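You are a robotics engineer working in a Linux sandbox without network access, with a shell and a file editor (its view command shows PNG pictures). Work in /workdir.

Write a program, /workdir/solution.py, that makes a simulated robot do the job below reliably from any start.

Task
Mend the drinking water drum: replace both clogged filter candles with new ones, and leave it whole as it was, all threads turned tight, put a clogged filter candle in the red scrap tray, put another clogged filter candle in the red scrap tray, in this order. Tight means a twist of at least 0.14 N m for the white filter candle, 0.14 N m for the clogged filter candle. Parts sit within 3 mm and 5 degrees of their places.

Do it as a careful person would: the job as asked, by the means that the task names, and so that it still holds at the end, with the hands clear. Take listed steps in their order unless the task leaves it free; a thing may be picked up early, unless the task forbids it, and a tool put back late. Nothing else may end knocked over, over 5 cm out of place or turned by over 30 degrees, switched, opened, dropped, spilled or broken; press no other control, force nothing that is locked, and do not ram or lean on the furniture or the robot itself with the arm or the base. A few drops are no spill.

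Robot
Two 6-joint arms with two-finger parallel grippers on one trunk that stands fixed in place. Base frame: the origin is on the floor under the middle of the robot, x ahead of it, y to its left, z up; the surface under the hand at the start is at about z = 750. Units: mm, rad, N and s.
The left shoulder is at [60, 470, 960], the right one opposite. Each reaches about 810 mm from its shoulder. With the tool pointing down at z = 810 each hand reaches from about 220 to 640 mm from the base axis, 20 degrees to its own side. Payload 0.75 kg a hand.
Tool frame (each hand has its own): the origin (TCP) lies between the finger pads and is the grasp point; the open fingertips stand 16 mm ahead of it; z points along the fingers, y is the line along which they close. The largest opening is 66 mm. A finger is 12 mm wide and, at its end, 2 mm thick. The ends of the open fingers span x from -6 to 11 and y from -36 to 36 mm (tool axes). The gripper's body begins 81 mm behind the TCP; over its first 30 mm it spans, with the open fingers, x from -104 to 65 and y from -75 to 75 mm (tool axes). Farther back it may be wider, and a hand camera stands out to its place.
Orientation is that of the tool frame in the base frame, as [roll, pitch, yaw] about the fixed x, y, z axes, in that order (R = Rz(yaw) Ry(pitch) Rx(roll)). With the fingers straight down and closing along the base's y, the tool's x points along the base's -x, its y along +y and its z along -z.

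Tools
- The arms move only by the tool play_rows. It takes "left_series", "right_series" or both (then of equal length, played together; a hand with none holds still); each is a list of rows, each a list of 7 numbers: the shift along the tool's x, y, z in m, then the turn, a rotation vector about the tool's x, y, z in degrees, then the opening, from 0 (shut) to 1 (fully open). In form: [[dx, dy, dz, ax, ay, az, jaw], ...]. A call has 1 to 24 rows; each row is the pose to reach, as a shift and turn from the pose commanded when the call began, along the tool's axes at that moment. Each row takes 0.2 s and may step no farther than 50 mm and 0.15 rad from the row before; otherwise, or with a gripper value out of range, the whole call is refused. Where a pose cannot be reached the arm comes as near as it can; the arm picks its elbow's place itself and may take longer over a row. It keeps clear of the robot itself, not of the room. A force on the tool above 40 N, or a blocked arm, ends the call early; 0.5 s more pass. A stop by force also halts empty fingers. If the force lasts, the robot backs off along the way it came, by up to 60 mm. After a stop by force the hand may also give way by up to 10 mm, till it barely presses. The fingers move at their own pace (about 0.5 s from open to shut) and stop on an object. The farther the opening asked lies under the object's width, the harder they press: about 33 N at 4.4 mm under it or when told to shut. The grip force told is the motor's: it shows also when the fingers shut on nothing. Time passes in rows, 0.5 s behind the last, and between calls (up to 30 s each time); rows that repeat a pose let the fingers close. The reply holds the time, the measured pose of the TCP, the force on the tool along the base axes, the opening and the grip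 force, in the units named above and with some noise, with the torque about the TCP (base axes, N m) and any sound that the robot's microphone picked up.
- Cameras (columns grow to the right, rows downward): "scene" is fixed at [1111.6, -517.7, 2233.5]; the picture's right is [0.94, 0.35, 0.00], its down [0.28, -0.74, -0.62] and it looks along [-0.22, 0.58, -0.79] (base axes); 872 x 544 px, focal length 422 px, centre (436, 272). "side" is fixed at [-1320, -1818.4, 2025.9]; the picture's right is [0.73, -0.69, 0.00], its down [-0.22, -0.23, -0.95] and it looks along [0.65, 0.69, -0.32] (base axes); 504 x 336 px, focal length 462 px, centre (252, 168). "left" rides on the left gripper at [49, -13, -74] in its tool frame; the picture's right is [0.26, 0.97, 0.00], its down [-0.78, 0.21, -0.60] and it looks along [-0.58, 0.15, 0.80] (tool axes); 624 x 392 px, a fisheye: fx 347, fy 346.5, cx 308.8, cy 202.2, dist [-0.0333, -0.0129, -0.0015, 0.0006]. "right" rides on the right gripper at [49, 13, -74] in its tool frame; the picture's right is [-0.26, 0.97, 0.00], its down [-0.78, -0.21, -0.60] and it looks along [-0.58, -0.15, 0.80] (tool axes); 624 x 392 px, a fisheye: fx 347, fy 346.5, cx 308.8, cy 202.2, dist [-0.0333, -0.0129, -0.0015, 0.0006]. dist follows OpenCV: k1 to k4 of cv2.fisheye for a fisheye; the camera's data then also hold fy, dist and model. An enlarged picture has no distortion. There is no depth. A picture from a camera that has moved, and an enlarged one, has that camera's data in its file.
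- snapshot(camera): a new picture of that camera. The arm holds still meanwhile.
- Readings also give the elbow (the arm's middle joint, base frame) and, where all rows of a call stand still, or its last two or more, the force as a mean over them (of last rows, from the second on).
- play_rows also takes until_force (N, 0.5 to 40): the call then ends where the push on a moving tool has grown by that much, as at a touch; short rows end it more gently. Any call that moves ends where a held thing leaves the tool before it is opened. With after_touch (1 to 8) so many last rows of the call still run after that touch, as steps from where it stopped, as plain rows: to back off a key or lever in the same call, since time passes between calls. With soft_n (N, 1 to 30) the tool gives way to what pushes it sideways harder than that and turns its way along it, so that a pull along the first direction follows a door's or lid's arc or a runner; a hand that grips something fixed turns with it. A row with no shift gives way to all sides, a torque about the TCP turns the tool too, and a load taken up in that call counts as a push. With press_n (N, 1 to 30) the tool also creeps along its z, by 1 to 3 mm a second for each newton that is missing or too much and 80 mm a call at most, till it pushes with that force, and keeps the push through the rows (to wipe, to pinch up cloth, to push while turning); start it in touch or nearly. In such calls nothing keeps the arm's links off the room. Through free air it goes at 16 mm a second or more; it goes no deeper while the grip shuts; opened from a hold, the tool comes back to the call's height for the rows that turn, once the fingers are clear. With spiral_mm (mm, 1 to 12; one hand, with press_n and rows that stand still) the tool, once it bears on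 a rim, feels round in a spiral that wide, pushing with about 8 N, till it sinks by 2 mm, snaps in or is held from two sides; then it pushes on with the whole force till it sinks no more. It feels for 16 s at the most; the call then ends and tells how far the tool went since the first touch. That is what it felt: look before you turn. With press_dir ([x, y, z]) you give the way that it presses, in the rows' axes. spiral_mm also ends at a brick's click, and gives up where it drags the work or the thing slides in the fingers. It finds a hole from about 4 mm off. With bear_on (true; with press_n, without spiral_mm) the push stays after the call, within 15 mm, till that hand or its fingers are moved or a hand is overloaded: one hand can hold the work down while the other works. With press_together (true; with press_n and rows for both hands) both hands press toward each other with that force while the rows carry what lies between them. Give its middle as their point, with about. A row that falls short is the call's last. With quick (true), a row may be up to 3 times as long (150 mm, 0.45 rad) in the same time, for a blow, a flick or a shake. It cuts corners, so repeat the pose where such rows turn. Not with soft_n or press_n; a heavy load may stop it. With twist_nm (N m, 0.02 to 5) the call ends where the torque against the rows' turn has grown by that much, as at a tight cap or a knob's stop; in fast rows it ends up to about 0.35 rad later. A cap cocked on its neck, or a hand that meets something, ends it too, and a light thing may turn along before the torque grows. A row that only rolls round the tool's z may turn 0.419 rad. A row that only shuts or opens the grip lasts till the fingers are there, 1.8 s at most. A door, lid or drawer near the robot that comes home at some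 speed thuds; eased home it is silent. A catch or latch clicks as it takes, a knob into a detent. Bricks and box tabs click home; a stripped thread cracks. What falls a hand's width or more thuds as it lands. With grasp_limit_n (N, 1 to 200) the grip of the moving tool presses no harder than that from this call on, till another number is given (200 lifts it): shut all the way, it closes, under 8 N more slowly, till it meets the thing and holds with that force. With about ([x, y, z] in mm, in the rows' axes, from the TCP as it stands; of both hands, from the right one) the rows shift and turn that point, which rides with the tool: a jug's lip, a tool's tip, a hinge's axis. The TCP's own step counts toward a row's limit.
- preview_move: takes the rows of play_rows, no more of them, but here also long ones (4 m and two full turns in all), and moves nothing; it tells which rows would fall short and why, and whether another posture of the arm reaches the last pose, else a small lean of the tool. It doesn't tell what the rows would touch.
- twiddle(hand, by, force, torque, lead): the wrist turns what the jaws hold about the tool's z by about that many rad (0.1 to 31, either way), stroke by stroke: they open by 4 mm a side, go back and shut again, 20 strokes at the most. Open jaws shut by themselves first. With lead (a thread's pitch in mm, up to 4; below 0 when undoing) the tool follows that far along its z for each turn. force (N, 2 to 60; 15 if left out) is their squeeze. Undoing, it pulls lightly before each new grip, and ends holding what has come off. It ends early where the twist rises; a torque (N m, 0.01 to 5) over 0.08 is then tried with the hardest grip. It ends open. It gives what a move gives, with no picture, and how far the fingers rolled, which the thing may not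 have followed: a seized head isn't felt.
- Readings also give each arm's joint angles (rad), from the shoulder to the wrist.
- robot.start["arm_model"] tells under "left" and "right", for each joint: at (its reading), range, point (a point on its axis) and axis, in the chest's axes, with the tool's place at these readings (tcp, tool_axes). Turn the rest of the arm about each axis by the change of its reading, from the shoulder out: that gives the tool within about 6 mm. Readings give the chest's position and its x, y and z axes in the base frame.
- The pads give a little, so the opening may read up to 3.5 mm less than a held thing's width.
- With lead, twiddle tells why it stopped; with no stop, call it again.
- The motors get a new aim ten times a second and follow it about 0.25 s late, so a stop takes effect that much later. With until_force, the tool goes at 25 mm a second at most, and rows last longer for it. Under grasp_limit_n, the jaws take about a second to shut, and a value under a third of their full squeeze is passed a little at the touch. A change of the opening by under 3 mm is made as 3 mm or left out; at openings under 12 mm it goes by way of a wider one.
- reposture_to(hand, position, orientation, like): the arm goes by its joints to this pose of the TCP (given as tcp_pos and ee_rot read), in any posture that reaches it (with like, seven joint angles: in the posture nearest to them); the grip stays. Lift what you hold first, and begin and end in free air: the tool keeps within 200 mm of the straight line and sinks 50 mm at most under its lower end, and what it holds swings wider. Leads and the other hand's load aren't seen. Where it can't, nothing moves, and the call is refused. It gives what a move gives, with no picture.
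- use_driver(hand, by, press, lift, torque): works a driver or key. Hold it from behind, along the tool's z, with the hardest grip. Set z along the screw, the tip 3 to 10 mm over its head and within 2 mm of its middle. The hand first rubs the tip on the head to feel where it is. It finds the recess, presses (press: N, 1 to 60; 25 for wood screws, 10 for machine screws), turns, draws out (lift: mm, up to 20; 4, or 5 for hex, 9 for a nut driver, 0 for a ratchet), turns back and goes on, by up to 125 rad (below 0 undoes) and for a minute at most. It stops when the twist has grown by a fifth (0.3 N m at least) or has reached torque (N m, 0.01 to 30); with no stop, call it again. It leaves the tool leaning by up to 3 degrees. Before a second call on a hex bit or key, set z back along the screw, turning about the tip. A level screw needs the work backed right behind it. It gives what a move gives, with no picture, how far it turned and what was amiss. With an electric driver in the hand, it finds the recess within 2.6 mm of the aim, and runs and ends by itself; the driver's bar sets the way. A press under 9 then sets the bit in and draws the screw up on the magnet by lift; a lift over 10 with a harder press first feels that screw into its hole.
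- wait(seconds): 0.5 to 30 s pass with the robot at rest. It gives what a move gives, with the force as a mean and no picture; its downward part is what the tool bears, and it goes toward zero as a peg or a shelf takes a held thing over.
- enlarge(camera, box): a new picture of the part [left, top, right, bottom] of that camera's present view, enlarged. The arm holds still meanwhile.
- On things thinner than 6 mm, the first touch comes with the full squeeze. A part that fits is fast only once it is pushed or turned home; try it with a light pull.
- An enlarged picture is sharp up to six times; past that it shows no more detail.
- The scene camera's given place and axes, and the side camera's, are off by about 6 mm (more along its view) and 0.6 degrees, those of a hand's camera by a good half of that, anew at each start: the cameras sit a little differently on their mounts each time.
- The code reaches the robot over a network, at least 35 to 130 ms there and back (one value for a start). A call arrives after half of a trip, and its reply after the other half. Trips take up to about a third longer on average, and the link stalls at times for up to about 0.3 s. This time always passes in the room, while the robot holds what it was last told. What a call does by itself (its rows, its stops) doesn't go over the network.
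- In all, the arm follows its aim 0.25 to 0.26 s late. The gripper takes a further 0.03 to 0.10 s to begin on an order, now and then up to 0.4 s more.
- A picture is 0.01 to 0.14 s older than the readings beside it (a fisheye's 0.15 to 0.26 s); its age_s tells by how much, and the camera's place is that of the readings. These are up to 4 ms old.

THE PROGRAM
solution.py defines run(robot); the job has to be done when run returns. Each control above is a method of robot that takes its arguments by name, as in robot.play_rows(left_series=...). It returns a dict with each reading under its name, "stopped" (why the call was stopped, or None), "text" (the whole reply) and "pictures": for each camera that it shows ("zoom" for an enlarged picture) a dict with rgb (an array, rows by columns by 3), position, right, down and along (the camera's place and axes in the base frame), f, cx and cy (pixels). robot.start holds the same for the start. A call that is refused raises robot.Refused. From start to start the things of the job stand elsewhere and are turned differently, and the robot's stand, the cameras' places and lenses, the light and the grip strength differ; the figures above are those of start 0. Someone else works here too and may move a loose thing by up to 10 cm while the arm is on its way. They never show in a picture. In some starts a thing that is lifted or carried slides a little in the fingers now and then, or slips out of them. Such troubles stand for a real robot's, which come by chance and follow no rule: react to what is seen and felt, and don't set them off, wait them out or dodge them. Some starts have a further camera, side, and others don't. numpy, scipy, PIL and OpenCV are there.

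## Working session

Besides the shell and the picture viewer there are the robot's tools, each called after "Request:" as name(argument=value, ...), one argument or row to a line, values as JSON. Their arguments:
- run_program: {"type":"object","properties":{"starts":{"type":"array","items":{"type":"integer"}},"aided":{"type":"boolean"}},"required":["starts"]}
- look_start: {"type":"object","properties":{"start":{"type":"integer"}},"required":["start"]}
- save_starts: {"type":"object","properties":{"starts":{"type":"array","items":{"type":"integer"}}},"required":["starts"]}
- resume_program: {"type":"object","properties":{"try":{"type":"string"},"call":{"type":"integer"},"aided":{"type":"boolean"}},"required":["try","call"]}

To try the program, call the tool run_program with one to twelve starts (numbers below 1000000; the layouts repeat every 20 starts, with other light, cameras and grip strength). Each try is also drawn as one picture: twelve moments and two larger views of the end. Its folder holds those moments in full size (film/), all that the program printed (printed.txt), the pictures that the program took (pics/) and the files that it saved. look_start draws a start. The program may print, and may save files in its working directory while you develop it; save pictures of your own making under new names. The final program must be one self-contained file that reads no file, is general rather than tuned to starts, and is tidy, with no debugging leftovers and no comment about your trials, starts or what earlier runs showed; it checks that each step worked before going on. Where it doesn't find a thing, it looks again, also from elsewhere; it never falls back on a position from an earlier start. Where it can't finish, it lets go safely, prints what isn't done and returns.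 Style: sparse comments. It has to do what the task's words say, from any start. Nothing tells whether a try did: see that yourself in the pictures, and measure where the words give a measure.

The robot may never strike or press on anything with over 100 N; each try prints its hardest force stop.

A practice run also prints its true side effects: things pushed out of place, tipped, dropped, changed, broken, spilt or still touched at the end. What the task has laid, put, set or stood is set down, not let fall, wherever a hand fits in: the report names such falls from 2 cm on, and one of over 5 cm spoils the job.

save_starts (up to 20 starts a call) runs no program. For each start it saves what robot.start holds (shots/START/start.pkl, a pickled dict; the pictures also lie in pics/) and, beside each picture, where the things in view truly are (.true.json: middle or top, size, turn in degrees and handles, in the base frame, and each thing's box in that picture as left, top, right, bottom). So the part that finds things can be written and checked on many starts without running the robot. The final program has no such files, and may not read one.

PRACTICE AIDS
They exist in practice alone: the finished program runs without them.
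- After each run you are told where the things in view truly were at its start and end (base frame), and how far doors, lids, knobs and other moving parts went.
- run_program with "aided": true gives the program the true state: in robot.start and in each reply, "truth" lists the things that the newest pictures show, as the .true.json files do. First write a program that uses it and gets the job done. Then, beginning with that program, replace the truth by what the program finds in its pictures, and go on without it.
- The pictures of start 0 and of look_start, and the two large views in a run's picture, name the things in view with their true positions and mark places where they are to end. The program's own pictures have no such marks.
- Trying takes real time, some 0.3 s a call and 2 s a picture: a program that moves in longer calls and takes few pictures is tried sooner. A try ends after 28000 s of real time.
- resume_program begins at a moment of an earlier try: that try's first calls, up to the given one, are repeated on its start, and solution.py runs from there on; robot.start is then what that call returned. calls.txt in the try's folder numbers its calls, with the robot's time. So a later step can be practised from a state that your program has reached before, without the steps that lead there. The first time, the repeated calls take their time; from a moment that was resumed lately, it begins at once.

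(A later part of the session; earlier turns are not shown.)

```bash
cd /workdir; cat src/kin.py src/arm.py src/main.py
```

```text
"""Replaces the two clogged filter candles of a water drum, and puts them in the scrap tray.

Things are found by fitting their outlines to the pictures of the hand cameras. The left hand works on the drum,
the right one at the candle holder and the tray. Poses are 4 x 4 matrices in the base frame, in mm and rad.
"""
import contextlib
import itertools

import cv2
import numpy as np
from scipy.ndimage import gaussian_filter1d
from scipy.spatial.transform import Rotation

X, Y, Z = np.eye(3)
norm = np.linalg.norm
rad = np.radians


class Trouble(Exception):
    pass


class OutOfReach(Trouble):
    pass


def unit(v):
    v = np.asarray(v, float)
    return v / (norm(v, axis=-1, keepdims=True) + 1e-12)


def rot(v):
    return cv2.Rodrigues(np.asarray(v, float))[0]


def rotvec(R):
    return Rotation.from_matrix(R[:3, :3]).as_rotvec()


def pose(p=(0, 0, 0), R=np.eye(3)):
    T = np.eye(4)
    T[:3, :3], T[:3, 3] = R, p
    return T


def inv(T):
    return pose(-T[:3, :3].T @ T[:3, 3], T[:3, :3].T)


def apply(T, points):
    return np.asarray(points, float) @ T[:3, :3].T + T[:3, 3]


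def gap(A, B):
    """Shift and turn that take pose A to pose B, in base axes."""
    return np.r_[B[:3, 3] - A[:3, 3], rotvec(B[:3, :3] @ A[:3, :3].T)]


def nudged(T, d):
    return pose(T[:3, 3] + d[:3], rot(d[3:]) @ T[:3, :3])


def shifted(T, d):
    return pose(T[:3, 3] + d, T[:3, :3])


def backed(T, distance):
    return shifted(T, -distance * T[:3, 2])


def heading(angle):
    return np.array([np.cos(angle), np.sin(angle), 0.0])


def bearing(v):
    return np.arctan2(v[1], v[0])


def downward(azimuth, lean=0.0, roll=0.0):
    """Axes with z down, leant out toward the azimuth; at roll 0, x lies on the near side."""
    return rot(azimuth * Z) @ rot((np.pi - lean) * Y) @ rot(roll * Z)


def search(cost, low, high, dice):
    """Some of the cheapest points within bounds, by a random search that narrows."""
    best = sorted(dice.uniform(low, high, (2500, len(low))), key=cost)[:12]
    for spread in (8, 5, 3, 2):
        tries = np.clip(dice.normal(best, spread, (12, *np.shape(best))), low, high)
        best = sorted([*best, *np.vstack(tries)], key=cost)[:12]
    return best


class Chain:
    """An arm's kinematics: waist, shoulder, elbow and a wrist whose three axes meet."""

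    def __init__(self, start, side):
        model = start['arm_model'][side]
        self.live = [i for i, a in enumerate(model['axis']) if norm(a) > 0.5]
        self.limits = np.array(model['range'])[self.live].T
        upright, axes, points = np.eye(4), [], []
        for i in self.live:
            axis, point = unit(model['axis'][i]), np.array(model['point'][i])
            axes.append(upright[:3, :3] @ axis)
            points.append(apply(upright, point))
            turn = rot(-model['at'][i] * axis)
            upright = upright @ pose(point - turn @ point, turn)
        self.sign = np.sign(np.sum(axes, axis=1))
        self.shoulder = points[1] + start['chest position']
        upper = points[2] - points[1]
        self.crank = np.arctan2(upper[0], upper[2])
        self.links = norm(upper), norm(points[4] - points[2]), norm(apply(upright, model['tcp']) - points[4])

    def frames(self, q):
        """Poses of the elbow, the wrist and the tool."""
        a = q * self.sign
        R = rot(a[0] * Z) @ rot((a[1] + self.crank) * Y)
        elbow = pose(self.shoulder + self.links[0] * R[:, 2], R @ rot((a[2] - self.crank) * Y))
        wrist = elbow @ pose(self.links[1] * Z, rot(a[3] * Z) @ rot(a[4] * Y))
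        return elbow, wrist, wrist @ pose(self.links[2] * Z, rot(a[5] * Z))

    def fk(self, q):
        return self.frames(q)[2]

    def stretch(self, T):
        """How many mm the wrist could go farther out."""
        return sum(self.links[:2]) - norm(backed(T, self.links[2])[:3, 3] - self.shoulder)

    def ik(self, T):
        """The posture with the elbow up and the wrist bent down that gives a pose, or None."""
        upper, fore, hand = self.links
        d = backed(T, hand)[:3, 3] - self.shoulder
        span = norm(d)
        if not 100 < span < upper + fore:
            return None
        rise = np.arccos((upper ** 2 + span ** 2 - fore ** 2) / (2 * upper * span))
        bend = np.arccos((span ** 2 - upper ** 2 - fore ** 2) / (2 * upper * fore))
        a = [bearing(d), np.arccos(d[2] / span) - rise - self.crank, bend + self.crank]
        M = (rot(a[0] * Z) @ rot((a[1] + a[2]) * Y)).T @ T[:3, :3]
        a += [bearing(M[:, 2]), np.arccos(np.clip(M[2, 2], -1, 1)), np.arctan2(M[2, 1], -M[2, 0])]
        return self.sign * a


class Arm:
    """One arm, moved by its true joint angles: the readings, their offsets and the gears' slack."""

    SLACK = rad([0.1, 0, 0, 0.26, 0, 0.7])
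    # Likely errors of the joints' zeros, of the camera's place and turn on the hand, and of the arm's stand.
    ERROR = np.r_[rad([1.5, 0.8, 1.2, 3.2, 2, 2.4]), np.full(3, 2.5), np.full(3, rad(0.3)), 3, 3, 1]
    # How far each joint comes to rest from its command, after rising and after falling.
    LAG = rad([[-0.25, 0.2, -0.3, -0.15, -0.15, -0.4], [0.25, 2.0, 0.8, 0.15, 0.3, 0.4]])
    STIFFNESS = 210.0
    PACE = np.array([0.06, 0.06, 0.06, 0.1, 0.1, 0.1])
    FINGER = np.array([(7, -1, 17), (-7, -1, 17), (7, 4, 17), (-7, 4, 17), (14, 34, -25), (18, 45, -50),
                       (-16, -1, -60), (16, 2, -60), (20, 60, -70), (-16, -1, -81)])

    def __init__(self, room, side):
        self.room, self.robot, self.side = room, room.robot, side
        start = self.robot.start
        self.chain = Chain(start, side)
        self.error, self.slack, self.lag = np.zeros(15), np.zeros(6), self.LAG.copy()
        self.jaw, self.held, self.hold, self.anchored = 1.0, None, None, False
        self.raw = self.command = np.array(start[side + '_joint angles'])[self.chain.live]
        self.mount = inv(self.chain.fk(self.raw)) @ camera_pose(start['pictures'][side])
        self.read(start)

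    def note(self, raw):
        self.slack, self.raw = np.clip(self.slack + self.raw - raw, -self.SLACK, self.SLACK), raw

    def read(self, reply):
        self.note(np.array(reply[self.side + '_joint angles'])[self.chain.live])
        self.width = reply[self.side + '_gripper_width']
        self.twist = np.dot(reply[self.side + '_ft_torque'], self.chain.fk(self.raw)[:3, 2])

    def camera(self, joints, error):
        return shifted(self.chain.fk(joints + error[:6]) @ nudged(self.mount, error[6:12]), (error - self.error)[12:])

    def correct(self, error):
        self.chain.shoulder = self.chain.shoulder + (error - self.error)[12:]
        self.error = error

    def view(self, picture, T):
        """A picture as taken with the tool at a pose."""
        fingers = [apply(T, (self.FINGER + self.width / 2 * Y) * (1, s, 1)) for s in (1, -1)]
        others = self.room.placed()
        if self.held:
            self.held.T = T @ self.hold
        return View(picture, T @ nudged(self.mount, self.error[6:12]), fingers, others)

    def look(self):
        picture = self.robot.snapshot(camera=self.side)['pictures'][self.side]
        told = self.chain.ik(shifted(camera_pose(picture) @ inv(self.mount), self.error[12:]))
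        if told is not None and abs(told - self.raw).max() < 0.02:
            self.note(told)
        view = self.view(picture, self.T)
        view.arm, view.joints = self, self.raw + self.slack
        return view

    def hidden(self, thing, T):
        """The share of a thing's outline that would be out of sight with the tool at a pose."""
        view = self.view(self.robot.start['pictures'][self.side], T)
        return 1 - len(view.outline(thing, thing.T)[0]) / (len(view.outline(thing, thing.T, whole=True)[0]) + 1)

    def aim(self, point, distance, axes):
        """The tool's pose for a look at a point along the z of some axes, clear of the fingers."""
        camera = backed(pose(point, axes), distance) @ pose(R=rot(np.pi / 2 * Z) @ rot(rad(-14) * X))
        return camera @ inv(self.mount)

    @property
    def offset(self):
        return self.error[:6]

    @property
    def q(self):
        return self.raw + self.offset + self.slack

    @property
    def T(self):
        return self.chain.fk(self.q)

    def azimuth(self, p):
        return bearing(p - self.chain.shoulder)

    def solve(self, T, margin=0.0):
        """The posture for a pose, or None."""
        q = self.chain.ik(T)
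        low, high = self.chain.limits + self.offset
        return q if q is not None and (q > low + margin).all() and (q < high - margin).all() else None

    def line(self, goal, step, q=None):
        """Postures along the straight way to a pose, or None."""
        path = [self.q if q is None else q]
        start = self.chain.fk(path[0])
        d = gap(start, goal)
        n = int(max(1, np.ceil(norm(d[:3]) / step), np.ceil(norm(d[3:]) / 0.12)))
        for k in range(1, n + 1):
            path.append(self.solve(nudged(start, d * k / n)))
            if path[-1] is None or abs(path[-1] - path[-2]).max() > 1.2:
                return None
        return path[1:]

    def play(self, commands, touch=False, **options):
        """Plays joint commands as rows; tells whether they ran to their end."""
        fine = [self.command]
        for q in np.clip(commands, *(self.chain.limits + [[0.01], [-0.01]])):
            last = fine[-1]
            d, change = gap(self.chain.fk(last), self.chain.fk(q)), abs(q - last)
            turn = change[5] / 0.41 if change[:5].max() < 1e-9 else max(change[5], norm(d[3:])) / 0.14
            n = int(np.ceil(max(1, norm(d[:3]) / 45, turn)))
            fine += [last + (q - last) * k / n for k in range(1, n + 1)]
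        for i in range(1, len(fine), 24):
            base, rows, turn = inv(self.chain.fk(self.command)), [], np.zeros(3)
            for q in fine[i:i + 24]:
                D = base @ self.chain.fk(q)
                v = rotvec(D)
                turn = min((v + k * 2 * np.pi * unit(v) for k in (0, -1, 1)), key=lambda w: norm(w - turn))
                rows.append([*map(float, D[:3, 3] / 1000), *map(float, np.degrees(turn)), self.jaw])
            try:
                reply = self.robot.play_rows(**{self.side + '_series': rows}, **options)
            except self.robot.Refused as refusal:
                raise Trouble(f'a move of the {self.side} arm was refused') from refusal
            if not self.ended(reply, q, touch):
                return False
        return True

    def ended(self, reply, command, touch=False):
        """Takes in the reply to a move; a stop that was not looked for is trouble."""
        for arm in self.room.arms:
            arm.read(reply)
        self.command, stopped = command, reply['stopped'] or 'out of reach' in reply['text']
        if stopped:
            self.command, self.anchored = self.raw, False
        self.room.check_loads()
        if stopped and not touch:
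            raise Trouble(f'the {self.side} arm was stopped')
        return not stopped

    def follow(self, path, touch=False):
        """Follows postures, each joint led by its slack and by what its friction holds it back."""
        first, last, way = self.raw, self.q, np.zeros(6)
        commands = [self.command]
        for q in path:
            moves = abs(q - last) > 0.0011
            way, last = np.where(moves, np.sign(q - last), way), np.where(moves, q, last)
            commands.append(np.where(way != 0, self.led(last, way), commands[-1]))
        self.play(commands[1:] + commands[-1:], touch)
        if not touch:
            self.learn(first, way)

    def led(self, q, way):
        return q - self.offset + way * self.SLACK - np.where(way > 0, *self.lag)

    def learn(self, first, way):
        lag = self.raw - self.command
        for j in np.flatnonzero(way):
            side = int(way[j] < 0)
            stirred = (self.raw[j] - first[j]) * way[j] > 0.001
            self.lag[side, j] = np.clip(lag[j] if stirred else lag[j] - way[j] * 0.001, -0.04, 0.07)
            self.lag[1 - side, j] = (min if side else max)(self.lag[1 - side, j], self.lag[side, j])

    def move(self, goal, step=25.0, within=None, touch=False, point=(0, 0, 0)):
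        """Goes straight to a pose, and corrects till a point of the tool is within so many mm."""
        for _ in range(6 if within else 1):
            if within and norm(apply(self.T, point) - apply(goal, point)) < within:
                if norm(gap(self.T, goal)[3:]) < 0.015 + within * 0.005:
                    break
            path = self.line(goal, step)
            if path is None:
                raise Trouble(f'the {self.side} hand cannot reach its goal')
            self.follow(path, touch)

    def anchor(self):
        """Rows count from the last command, which a stop leaves unknown: gives a new one in full."""
        command = self.raw - self.lag.mean(0)
        T, like = self.chain.fk(command), np.zeros(7)
        like[self.chain.live] = command
        with contextlib.suppress(self.robot.Refused):
            reply = self.robot.reposture_to(
                hand=self.side, position=(T[:3, 3] - self.error[12:]).tolist(), like=like.tolist(),
                orientation=Rotation.from_matrix(T[:3, :3]).as_euler('xyz').tolist())
            self.anchored = True
            self.ended(reply, command)

    def sweep(self, q):
        """Goes to a posture by its joints, starting and ending gently."""
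        if not self.anchored:
            self.anchor()
        n = int(np.max(abs(q - self.q) / self.PACE)) + 3
        self.follow(self.q + np.outer(np.sin(np.linspace(0, np.pi / 2, n + 1)[1:]) ** 2, q - self.q))

    def grip(self, jaw):
        self.jaw = jaw
        self.play([self.command] * 2, touch=True)

    def roll(self, angle, step=0.41, **options):
        """Rolls the wrist to a reading."""
        angles = np.linspace(self.command[5], angle, int(abs(angle - self.command[5]) / step) + 2)[1:]
        return self.play([np.r_[self.command[:5], a] for a in angles], **options)

    def press(self, force):
        """Leans down on what the hand holds; with no force, lets shoulder and elbow rest."""
        elbow, _, tool = self.chain.frames(self.q)
        command = self.command.copy()
        for j, joint in ((1, self.chain.shoulder), (2, elbow[:3, 3])):
            lever = (tool[:3, 3] - joint) @ heading(self.azimuth(tool[:3, 3])) / 1000
            lead = force * lever / self.STIFFNESS - self.lag[0, j] if force else -self.lag[:, j].mean()
            command[j] = self.raw[j] + lead
        self.play([command] * 2, touch=True)

    def balls(self, q, loaded=True):
        """Balls that cover the forearm, the hand and its load: centres and radii."""
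        elbow, wrist, tool = self.chain.frames(q)
        half = (self.width if self.held else 66) / 2
        finger = (2, 1, 11, 5), (0, 3, -3, 9), (0, 6, -25, 15), (0, 8, -55, 24)
        hand = [(x, s * (half + y), z, r) for s in (1, -1) for x, y, z, r in finger]
        hand += [(0, y, -100, 27) for y in (-55, -20, 20, 55)]
        hand += [(0, 0, -145, 32), (*self.mount[:3, 3], 13), (-82, 0, -103, 28), (-45, 0, -120, 22)]
        if self.held and loaded:
            hand += list(np.c_[apply(self.hold, self.held.BALLS[:, :3]), self.held.BALLS[:, 3]])
        hand = np.array(hand, float)
        forearm = np.linspace(wrist[:3, 3], elbow[:3, 3], 6)
        return np.vstack([apply(tool, hand[:, :3]), forearm]), np.r_[hand[:, 3], np.full(6, 38)]

    def shape(self, jaw):
        """The hand more closely than the balls give it: points of its fingers, rail, camera, housing and wrist."""
        finger = wedge((-4, 9, 0, 3, 16), (-27, 28, 0, 19, -52), 7) + 33 * jaw * Y
        return np.vstack([finger, finger * (1, -1, 1), wedge((-19, 19, -76, 76, -75), (-19, 19, -76, 76, -102)),
                          wedge((46, 56, -6, 6, -72), (19, 65, -11, 11, -85)) + self.mount[1, 3] * Y,
                          wedge((-104, -25, -20, 20, -95), (-114, -25, -23, 23, -120)),
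                          wedge((-25, 25, -20, 20, -125), (-28, 28, -28, 28, -160))])

    def distance(self, points, q, loaded):
        centres, radii = self.balls(q, loaded)
        return (norm(points[:, None] - centres, axis=2) - radii).min(1)


def run(robot):
    job = Job(robot)
    steps = [('find the things', job.survey),
             ('take the lid off', job.open_drum),
             ('find the sockets', job.find_sockets)]
    for k, which in enumerate(('far', 'near')):
        steps += [(f'unscrew the {which} clogged candle', job.take_out, k),
                  ('lay it aside', job.lay_aside, job.clogged[k]),
                  (f'screw a new candle tight into the {which} socket', job.fit, k)]
    steps += [('put the lid back', job.close_drum),
              ('put a clogged candle in the tray', job.scrap, job.clogged[1]),
              ('put the other one in the tray', job.scrap, job.clogged[0]),
              ('take the hands clear', job.clear)]
    for k, (_, *step) in enumerate(steps):
        if not job.attempt(*step):
            job.let_go()
            print('Not done:', '; '.join(name for name, *_ in steps[k:]))
            return
    print('Done.')
```

```bash
cd /workdir; cat src/room.py src/survey.py; cat src/dev.py src/m12.py
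```

```text
class Room:
    """What the arms have to keep clear of, and ways that do so."""

    PARKED = np.array([0.3, -0.45, 1.4, 0, 1.5, 0])

    def __init__(self, robot):
        self.robot = robot
        self.arms = self.left, self.right = Arm(self, 'left'), Arm(self, 'right')
        self.fixtures = [Block(np.eye(4), (-300, -700, 0), (200, 700, 835))]
        self.fixtures += [Block(pose(arm.chain.shoulder), (-100, -70, -200), (70, 70, 40)) for arm in self.arms]
        self.furniture = [Block(np.eye(4), (200, -900, 0), (1500, 900, 1000))]
        self.things = []
        self.dice, self.failures = np.random.default_rng(0), 0

    def holder(self, thing):
        return next((arm for arm in self.arms if arm.held is thing), None)

    def other(self, arm):
        return self.right if arm is self.left else self.left

    def placed(self):
        """The loose things, the held ones at their present places."""
        for arm in self.arms:
            if arm.held:
                arm.held.T = arm.T @ arm.hold
        return list(self.things)

    def check_loads(self):
        for arm in self.arms:
            if arm.held and arm.width < arm.held.GRIP - 14:
                thing, arm.held = arm.held, None
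                thing.T, thing.lost, thing.fallen = arm.T @ arm.hold, True, True
                thing.T[2, 3] += BOARD + 25 - thing.middle[2]
                raise Trouble(f'the {thing.name} slipped out of the {arm.side} hand')

    def distances(self, points, skip=()):
        things = [t for t in self.fixtures + self.furniture + self.things if t not in skip and not self.holder(t)]
        return np.min([t.distance(apply(inv(t.T), points)) for t in things], axis=0)

    def gaps(self, arm, postures, skip=()):
        """How far each of an arm's balls is from anything, in each of these postures."""
        centres, radii = zip(*map(arm.balls, postures))
        points = np.vstack(centres)
        d = np.minimum(points[:, 2] - BOARD, self.distances(points, skip))
        other = self.other(arm)
        if other not in skip:
            apart = other.distance(points, other.q, other.held not in skip)
            if apart.min() < 90:
                # The robot stops where the readings, right or wrong, bring its hands together.
                read = np.vstack([arm.balls(q - arm.offset)[0] for q in postures]) - arm.error[12:]
                apart = np.minimum(apart, other.distance(read + other.error[12:], other.raw, False) - 5)
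            d = np.minimum(d, apart)
        return d.reshape(len(postures), -1) - radii

    def rate(self, arm, poses, skip=(), least=-3):
        """The cost of going straight through these poses, and the posture to begin with."""
        stretch, first = min(arm.chain.stretch(T) for T in poses), arm.solve(poses[0])
        path = [first]
        for T in poses[1:]:
            if path[-1] is not None:
                path += arm.line(T, 60, path[-1]) or [None]
        if stretch < 6 or path[-1] is None:
            return np.inf, None
        bend = min(q[4] for q in path)
        limit = min(abs(q - arm.offset - arm.chain.limits).min() for q in path)
        gaps = self.gaps(arm, path, skip).min(0)
        if bend < 0.2 or limit < 0.05 or gaps.min() < least:
            return np.inf, None
        cost = 2 * np.sum(np.maximum(1 - gaps / 25, 0) ** 2) + 3 * max(1 - stretch / 40, 0) ** 2
        cost += 3 * max(1 - bend / 0.7, 0) ** 2 + max(1 - limit / 0.3, 0) + 2 * max(-3 - gaps.min(), 0)
        return cost + 0.25 * abs(first[3]) + 0.05 * norm(first - arm.q), first

    def whim(self):
        """A random cost, so that a step that has failed is tried another way."""
        return self.dice.random() * min(self.failures, 4)

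    def choose(self, arm, options, skip=(), least=-3):
        """The best of some (cost, poses): the first posture and the poses."""
        found, other = [], self.other(arm)
        if not other.held:
            self.park(other)
        for cost, poses in sorted(((cost + self.whim(), poses) for cost, poses in options), key=lambda o: o[0]):
            if len(found) >= 80 or any(cost >= total for total, _, _ in found):
                break
            extra, q = self.rate(arm, poses, skip, least)
            if q is not None:
                found.append((cost + extra, q, poses))
        if not found:
            raise OutOfReach(f'the {arm.side} hand has no room or reach')
        return min(found, key=lambda f: f[0])[1:]

    def go(self, arm, q):
        """Takes an arm to a posture, by way of raised ones where something is in between."""
        def slack(route):
            """The clearance beyond what is wanted, which is less close to the two ends."""
            legs = zip([start] + route, route)
            path = np.vstack([np.linspace(a, b, int(abs(b - a).max() / 0.06) + 2) for a, b in legs])
            tcp, gaps = np.array([arm.chain.fk(v)[:3, 3] for v in path]), self.gaps(arm, path).min(1)
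            wanted = np.minimum(*(gaps[k] - 3 + 0.3 * norm(tcp - tcp[k], axis=1) for k in (0, -1)))
            return np.min(gaps - np.minimum(wanted, 30))

        def raised(q, by):
            q = np.clip(q - [0, by, 0, 0, 0, 0], *(arm.chain.limits + arm.offset + [[0.1], [-0.1]]))
            wrist = arm.chain.frames(q)[1][:3, 3] - arm.chain.shoulder
            return [q] if wrist @ heading(q[0] * arm.chain.sign[0]) > 80 else []

        def drawn(q, by):
            return (arm.line(backed(arm.chain.fk(q), by * 250), 200, q) or [])[-1:]

        start, routes = arm.q, [[q]]
        for by in (0.12, 0.25, 0.45):
            firsts, lasts = ([[], raised(v, by), drawn(v, by)] for v in (start, q))
            middles = [[], raised((start + q) / 2, by)]
            routes += [a + b + c + [q] for a, b, c in itertools.product(firsts, middles, lasts) if a or b or c]
        route = next((r for r in sorted(routes, key=len) if slack(r) >= 0), None) or max(routes, key=slack)
        if slack(route) < -15:
            raise Trouble(f'the {arm.side} hand has no free way')
        for posture in route:
            if abs(posture - arm.q).max() > 0.008:
                arm.sweep(posture)

    def park(self, arm):
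        if abs(arm.q - self.PARKED).max() > 0.15:
            self.go(arm, self.PARKED)


def calibrate(arms, fits):
    """Finds the arms' errors and the places of standing things that agree best with the pictures.

    Returns how badly each fit agrees with them.
    """
    things = list(dict.fromkeys(fit.thing for fit in fits))
    views = list(dict.fromkeys(fit.view for fit in fits))
    standing, weights = loose(100, 0.1, 0.7, 20), []
    for fit in fits:
        lever = np.eye(6)
        lever[:3, 3:] = np.cross(np.eye(3), apply(fit.T, fit.thing.MIDDLE) - fit.view.eye).T
        noise = lever @ loose(1.2, 0.2)
        values, vectors = np.linalg.eigh(fit.information @ np.linalg.inv(np.eye(6) + noise @ noise.T @ fit.information))
        weights.append(np.sqrt(np.maximum(values, 0))[:, None] * vectors.T)
    seen = [inv(fit.view.T) @ fit.T @ pose(fit.thing.MIDDLE) for fit in fits]

    def unpack(x):
        places = {t: nudged(t.resting(), standing @ d) for t, d in zip(things, x[30:].reshape(-1, 6))}
        return dict(zip(arms, x[:30].reshape(2, 15) * Arm.ERROR)), places

    def misfits(x):
        errors, places = unpack(x)
        back = {view: view.T @ inv(view.arm.camera(view.joints, errors[view.arm])) for view in views}
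        return np.array([w @ gap(f.view.T @ T, back[f.view] @ places[f.thing] @ pose(f.thing.MIDDLE))
                         for f, T, w in zip(fits, seen, weights)])

    x = np.r_[np.ravel([arm.error / Arm.ERROR for arm in arms]), np.zeros(6 * len(things))]
    for tolerance in (1e4, 300, 100, 30, 15):
        r = misfits(x)
        J = np.array([(misfits(x + 1e-3 * e) - r).ravel() * 1e3 for e in np.eye(len(x))])
        trust = np.repeat(1 / (1 + np.sum(r ** 2, axis=1) / tolerance), 6)
        x = x - np.linalg.solve(J * trust @ J.T + np.eye(len(x)), J * trust @ r.ravel() + x)
    r = np.sum(misfits(x) ** 2, axis=1)
    errors, places = unpack(x)
    for arm in arms:
        arm.correct(errors[arm])
    for thing in things:
        thing.T = places[thing]
    return r


class Bench(Room):
    """The things of the job, and the ways to find them and keep them in sight."""

    HELD = loose(3, 2.5)

    def __init__(self, robot):
        super().__init__(robot)
        self.new, self.clogged = ([Candle(new), Candle(new)] for new in (True, False))
        self.lid = Lid(pose((self.left.chain.shoulder[0] + 400, 250, BOARD + 150)))
        self.tray = Tray(pose((self.right.chain.shoulder[0] + 400, -250, BOARD)))
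        self.drum = Drum(np.eye(4), self.clogged)
        self.things = [self.lid, self.tray, self.drum, *self.new]
        self.board, self.calibrated = np.eye(4), False

    def track(self, view, thing, spread=None):
        """Brings a thing's pose up to date with a view; tells whether it was seen."""
        arm = self.holder(thing)
        if spread is None:
            spread = self.HELD if arm else thing.SPREAD
        fit = view.track(thing, thing.T if arm else thing.resting(), spread)
        # A fit that only bears out the known place needs less support.
        support, shift = (0.32, 2) if arm else (0.37, 6)
        fit.sure |= fit.support > support and norm(apply(fit.T, thing.MIDDLE) - thing.middle) < shift
        if arm and not fit.sure:
            slides = itertools.product(range(-16, 17, 8), range(-24, 25, 8), rad(range(-48, 49, 8)))
            fit = view.find(thing, [arm.T @ pose((x, 0, z), rot(a * Y)) @ arm.hold for x, z, a in slides], 0) or fit
        if fit.sure:
            thing.T = fit.T
            if arm:
                arm.hold = inv(arm.T) @ fit.T
        return fit.sure

    def see(self, arm, *things, spread=None):
        view = arm.look()
        for thing in things:
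            if not self.track(view, thing, spread):
                thing.lost = not self.holder(thing)
                raise Trouble(f'the {thing.name} was not seen at its place')

    def look_at(self, arm, thing, distance, aside=(0, 0, 0), swing=0.0):
        point, options = thing.middle + aside, []
        for lean, turn, roll in itertools.product((0.15, 0.4, 0.65, 0.9), (0, -0.5, 0.5), (0, -1, 1)):
            T = arm.aim(point, distance, downward(arm.azimuth(point) + swing + turn, lean, roll))
            if arm.solve(T) is not None:
                options.append((lean + 0.3 * abs(turn) + 0.2 * abs(roll) + 4 * arm.hidden(thing, T), [T]))
        self.go(arm, self.choose(arm, options, least=30)[0])
        return arm.look()

    def seek(self, thing, view=None, distance=330):
        """Searches a view for a thing, then looks for it from more and more places, with either empty hand."""
        spots = [((0, 0, 0), 0), ((0, 0, 0), 0.9)] + [(200 * heading(a), 0) for a in rad([90, -90, 0, 180])]
        arms = sorted((arm for arm in self.arms if not arm.held), key=lambda arm: norm(thing.p - arm.chain.shoulder))
        fit = view and view.find(thing, thing.guesses(view))
        for arm, (aside, swing) in itertools.product(arms, spots):
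            if fit:
                break
            with contextlib.suppress(OutOfReach):
                view = self.look_at(arm, thing, distance + 70 * any(aside), aside, swing)
                fit = view.find(thing, thing.guesses(view))
        if not fit:
            raise Trouble(f'the {thing.name} cannot be found')
        thing.T, thing.lost = fit.T, False
        if self.calibrated:
            self.track(fit.view, thing)
        return fit

    def viewpoints(self, arm, point, count=6):
        """Postures that look at a point and differ as much as they can."""
        postures = []
        for _ in range(4000):
            distance, lean, azimuth, roll = self.dice.uniform((230, 0, -np.pi, -np.pi), (330, 0.8, np.pi, np.pi))
            T = arm.aim(point, distance, downward(azimuth, lean, roll))
            q = arm.solve(T, 0.15)
            if q is not None and q[4] > 0.4 and abs(q[3]) < 1.6 and arm.chain.stretch(T) > 15:
                postures += [q] * int(self.gaps(arm, [q]).min() > 60)
            if len(postures) >= 80:
                break
        chosen = postures[:1]
        while len(chosen) < min(count, len(postures)):
            chosen.append(max(postures, key=lambda q: min(norm((q - c) * [2, 2, 2, 1, 1.5, 0.6]) for c in chosen)))
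        return sorted(chosen, key=lambda q: q[5])

    def lay_out(self):
        """Places the board by its candle holder, with the leaflet that stands on it."""
        self.new.sort(key=lambda candle: candle.p[1])
        a, b = (candle.middle for candle in self.new)
        self.board = pose((*(a + b)[:2] / 2, BOARD), rot((bearing(b - a) - np.pi / 2) * Z))
        self.furniture = [Block(self.board, (-35, -80, 0), (35, 80, 16)),
                          Block(self.board @ pose((314, 0, 0), rot(rad(30) * Y)), (0, 74, -200), (200, 494, 305))]
        self.drum.T = pose((*self.lid.p[:2], BOARD), self.board[:3, :3] @ rot(np.pi / 2 * Z))

    def survey(self):
        """Finds the things, and learns the arms' errors from views of them."""
        for thing in self.things:
            thing.lost = True
        fits = [self.seek(self.lid, distance=400), self.seek(self.tray, distance=400)]
        for candle in self.new:
            candle.T = Candle.at(self.tray.middle - 100 * X, 0, 0)
            fits.append(self.seek(candle, fits[-1].view, 400))
        for candle in self.new:
            candle.T = Candle.at((*candle.middle[:2], BOARD + 71), 0, 0)
        self.lay_out()
        views = list(dict.fromkeys(fit.view for fit in fits))
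        for arm, near, far, point in ((self.right, self.tray, self.lid, self.tray.middle - 40 * X),
                                      (self.left, self.lid, self.tray, self.lid.middle)):
            self.park(self.other(arm))
            shots = []
            for q in self.viewpoints(arm, point):
                self.go(arm, q)
                shots.append((arm.look(), near))
            with contextlib.suppress(OutOfReach):
                shots.append((self.look_at(arm, far, 400), far))
            views += [view for view, _ in shots]
            for view, thing in shots:
                fit = view.find(thing, [shifted(thing.resting(), h * Z) for h in (-15, 0, 15)], 80)
                fits += [fit] if fit else []
        for _ in range(2):
            calibrate(self.arms, fits)
            for view in views:
                view.T = view.arm.camera(view.joints, view.arm.error)
            fits = [view.match(t, t.T, loose(3, 0.7)) for view in views for t in (self.lid, self.tray, *self.new)]
            fits = [fit for fit in fits if fit.sure]
        agreeing = [fit for fit, misfit in zip(fits, calibrate(self.arms, fits)) if misfit < 30]
        for arm in self.arms:
            if len({fit.view for fit in agreeing if fit.view.arm is arm}) < 6:
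                raise Trouble(f'the views of the {arm.side} hand do not agree')
        self.lay_out()
        self.calibrated = True


import pickle, time, os, sys, traceback, copy
np.set_printoptions(precision=2,suppress=True,linewidth=200)
LOG=[]; OUT=open(os.environ.get('DEVLOG','log.txt'),'w'); DEV=dict(job=None,truth=[],t=0); EVENTS=[]
def say(*a):
    print(*a,file=OUT,flush=True)
def tag(t):
    j=DEV['job']
    return t.name.split()[0]+str((j.new if t.new else j.clogged).index(t)) if isinstance(t,Candle) else t.name.split()[-1]
def state():
    j=DEV['job']
    if not j: return {}
    return dict(arms={a.side:dict(q=a.q.copy(),raw=a.raw.copy(),slack=a.slack.copy(),command=a.command.copy(),error=a.error.copy(),hold=a.hold,held=a.held and tag(a.held),width=a.width,jaw=a.jaw,lag=a.lag.copy()) for a in j.arms},
        things={tag(t):(t.T.copy(),t.lost) for t in j.things},sockets=[c and (tag(c),c.undone) for c in j.drum.candles])
class Spy:
    def __init__(s,r): s.r=r; s.start=r.start; s.Refused=r.Refused; s.n=0
    def __getattr__(s,name):
        def call(**kw):
            who=[f.name for f in traceback.extract_stack()[-12:-1] if f.name not in('play','follow','sweep','<genexpr>','wrapped','attempt','run','plain_run','<module>','_attempt')]
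            try: r=getattr(s.r,name)(**kw)
            except s.Refused as e:
                say('REFUSED',name,e); raise
            s.n+=1; DEV['t']=r.get('t',DEV['t'])
            LOG.append(dict(n=s.n,name=name,kw=kw,r=r,who=who,**state()))
            side=kw.get('hand') or ('left' if 'left_series' in kw else 'right' if 'right_series' in kw else None)
            if side and side+'_tcp_pos' in r:
                extra=[l for l in r['text'].split('\n') if not l.startswith(('t:','left_','right_','chest','left joints','right joints'))]
                say(f"#{s.n} t{DEV['t']} {'.'.join(who[-2:])} {side[0]}",len(kw.get(side+'_series',[])),r[side+'_tcp_pos'],'q',np.array(r[side+'_joint angles'])[[0,1,3,4,5,6]],'F',r[side+'_force'],'tw',round(float(np.dot(r[side+'_ft_torque'],Rotation.from_euler('xyz',r[side+'_ee_rot']).as_matrix()[:,2])),2),'w',r[side+'_gripper_width'],*extra)
            else:
                DEV['truth']=r.get('truth',[])
                say(f"#{s.n} SNAP",kw.get('camera','')[:1],'.'.join(who[-3:-1]),*[f"{o['name'][:4] if o['name']!='filter drum' else 'DRUM'}{[int(v) for v in o['centre']]}y{int(o['yaw'])}t{o['tilt']}".replace(' ','') for o in DEV['truth'] if 'centre' in o and 'board' not in o['name']])
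            return r
        return call
def versus(t,T):
    name,z={Lid:('drum lid',21.2),Drum:('filter drum',79),Tray:('red scrap tray',27)}.get(type(t)) or ('white filter candle' if t.new else 'clogged filter candle',63.5)
    c=apply(T,z*Z); o=[np.array(o['centre']) for o in DEV['truth'] if o['name']==name]
    tilt=np.degrees(np.arccos(min(1,abs(T[2,2]))))
    return f"{c.round(1)} tilt {tilt:.1f}"+(f" yaw {np.degrees(bearing(T[:3,0])):.1f}" if type(t) in(Drum,Tray) else '')+(f" err {(c-min(o,key=lambda p:norm(p-c))).round(1)}" if o else '')
def wrap(cls,name,after):
    f=getattr(cls,name)
    def wrapped(*a,**k):
        r=f(*a,**k); after(r,*a,**k); return r
    setattr(cls,name,wrapped)
def _tracked(fit,view,t,T,spread):
    EVENTS.append(dict(n=len(LOG),kind='track',tag=tag(t),prior=T,spread=spread,T=fit.T,support=fit.support,cam=view.T))
    say('     track',tag(t),f'{fit.support:.2f}/{len(fit.hits)}',versus(t,fit.T),'moved',(apply(fit.T,t.MIDDLE)-apply(T,t.MIDDLE)).round(1),'' if fit.sure else 'UNSURE')
def _found(fit,view,t,*a):
    EVENTS.append(dict(n=len(LOG),kind='find',tag=tag(t),T=fit and fit.T,support=fit and fit.support,cam=view.T))
    say('     find',tag(t),fit and f'{fit.support:.2f}/{len(fit.hits)} '+versus(t,fit.T))
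wrap(View,'track',_tracked); wrap(View,'find',_found)
wrap(Job,'__init__',lambda r,s,robot:DEV.update(job=s))
wrap(Job,'gauge',lambda r,*a:say('     gauge',np.round(r,1)))
wrap(Job,'turn',lambda r,s,c,*a,**k:say('     turn',r,'undone',round(s.drum.candles[c].undone,2)))
wrap(Job,'snug',lambda r,s,c:say('     snug',r,'undone',round(s.drum.candles[c].undone,2)))
wrap(Job,'lid_lean',lambda r,*a:say('     lean',np.degrees(r[:2]).round(1)))
wrap(Job,'choose',lambda r,s,a,*b,**k:say('     plan',r[0].round(2),r[1][-1][:3,3].round(),r[1][-1][:3,2].round(2)))
wrap(Job,'survey',lambda r,s:[say('   ERR',np.degrees(a.error[:6]),a.error[6:9],np.degrees(a.error[9:12]),a.error[12:]) for a in s.arms]+[say('   AT',tag(t),t.middle.round(1)) for t in s.things])
_cal=calibrate
def calibrate(arms,fits):
    r=_cal(arms,fits); say('     calibrate',len(fits),'median',np.median(r).round(1),'bad',int((r>30).sum())); return r
_att=Job.attempt
def _attempt(s,step,*a):
    def logged(*a):
        say(f"== {step.__name__} {[tag(v) if isinstance(v,Thing) else v for v in a]} try {s.failures} t{DEV['t']}")
        try: step(*a)
        except Trouble as e:
            say('!! TROUBLE',e,[f.name for f in traceback.extract_tb(e.__traceback__)][1:]); DEV['troubles']=DEV.get('troubles',0)+1
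            if DEV['troubles']>DEV.get('most',9): raise RuntimeError('too many troubles')
            raise
    return _att(s,logged,*a)
Job.attempt=_attempt
plain_run=run
def run(robot):
    t0=time.time()
    try: plain_run(Spy(robot))
    except Exception:
        say(traceback.format_exc()); print(traceback.format_exc()[-300:])
    finally:
        say('END t',DEV['t'],'real',round(time.time()-t0),'cpu',round(time.process_time()))
        if 'DEVLOG' not in os.environ: pickle.dump((robot.start,LOG,EVENTS),open('log.pkl','wb'))
_lay_aside=Job.lay_aside
_rng={}; DEV['most']=14
def _drop(s,candle,n):
    rng=_rng.setdefault('r',np.random.default_rng(int(abs(s.robot.start['left_tcp_pos'][0])*100)))
    arm=s.left; q,poses=s.way_in(0,inv(arm.hold),(155,52),np.linspace(-1,2.6,10)); s.go(arm,q)
    if n==0: T=shifted(poses[0],rng.uniform(3,15)*heading(rng.uniform(0,6.28)))
    else:
        for _ in range(200):
            a=bearing(s.drum.T[:3,0])+rng.choice([-1,1])*rng.uniform(0.5,1.5)
            tip=apply(s.drum.T@s.drum.seat(0),127*Z)+135*Z+rng.uniform(-12,12,3)*[1,1,0]
            Rm=rot(np.cross(Z,heading(a))*rng.uniform(.25,.5))@(poses[1]@arm.hold)[:3,:3]
            T=backed(pose(tip,Rm),127)@inv(arm.hold)
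            if arm.chain.stretch(T)>8 and arm.line(T,25): break
        else: T=poses[0]
    arm.move(T,step=15,within=4); say('   DROP',n)
    arm.grip(0.87); arm.width=0; s.check_loads()
def lay_aside(s,candle):
    n=DEV.get('drops',0)
    if n<3:
        s.fetch(s.left,candle)
        if s.left.hold[2,2]<0.96: s.fetch(s.right,candle); s.fetch(s.left,candle)
        DEV['drops']=n+1; s.failures=0; _drop(s,candle,n)
    _lay_aside(s,candle)
    s.see(s.right,candle); s.find_drum(); s.clear(); raise RuntimeError('test over')
Job.lay_aside=lay_aside
def _again(s,step,*a):
    for k in range(3):
        if _attempt0(s,step,*a): return True
    return False
_attempt0=Job.attempt; Job.attempt=_again
_fs=Job.find_sockets
def find_sockets(s):
    _fs(s)
    if int(abs(s.robot.start['left_tcp_pos'][1])*10)%2:
        say('   NEAR SOCKET'); F=pose(R=rot(np.pi*Z)); s.drum.T=s.drum.T@F; s.home=s.home@F
Job.find_sockets=find_sockets
_tg=Job.tight_grips
def tight_grips(s,arm,c):
    r=_tg(s,arm,c); say('     tight',arm.side,len(r),round(min([o[0] for o in r]+[99]),1)); return r
Job.tight_grips=tight_grips
```

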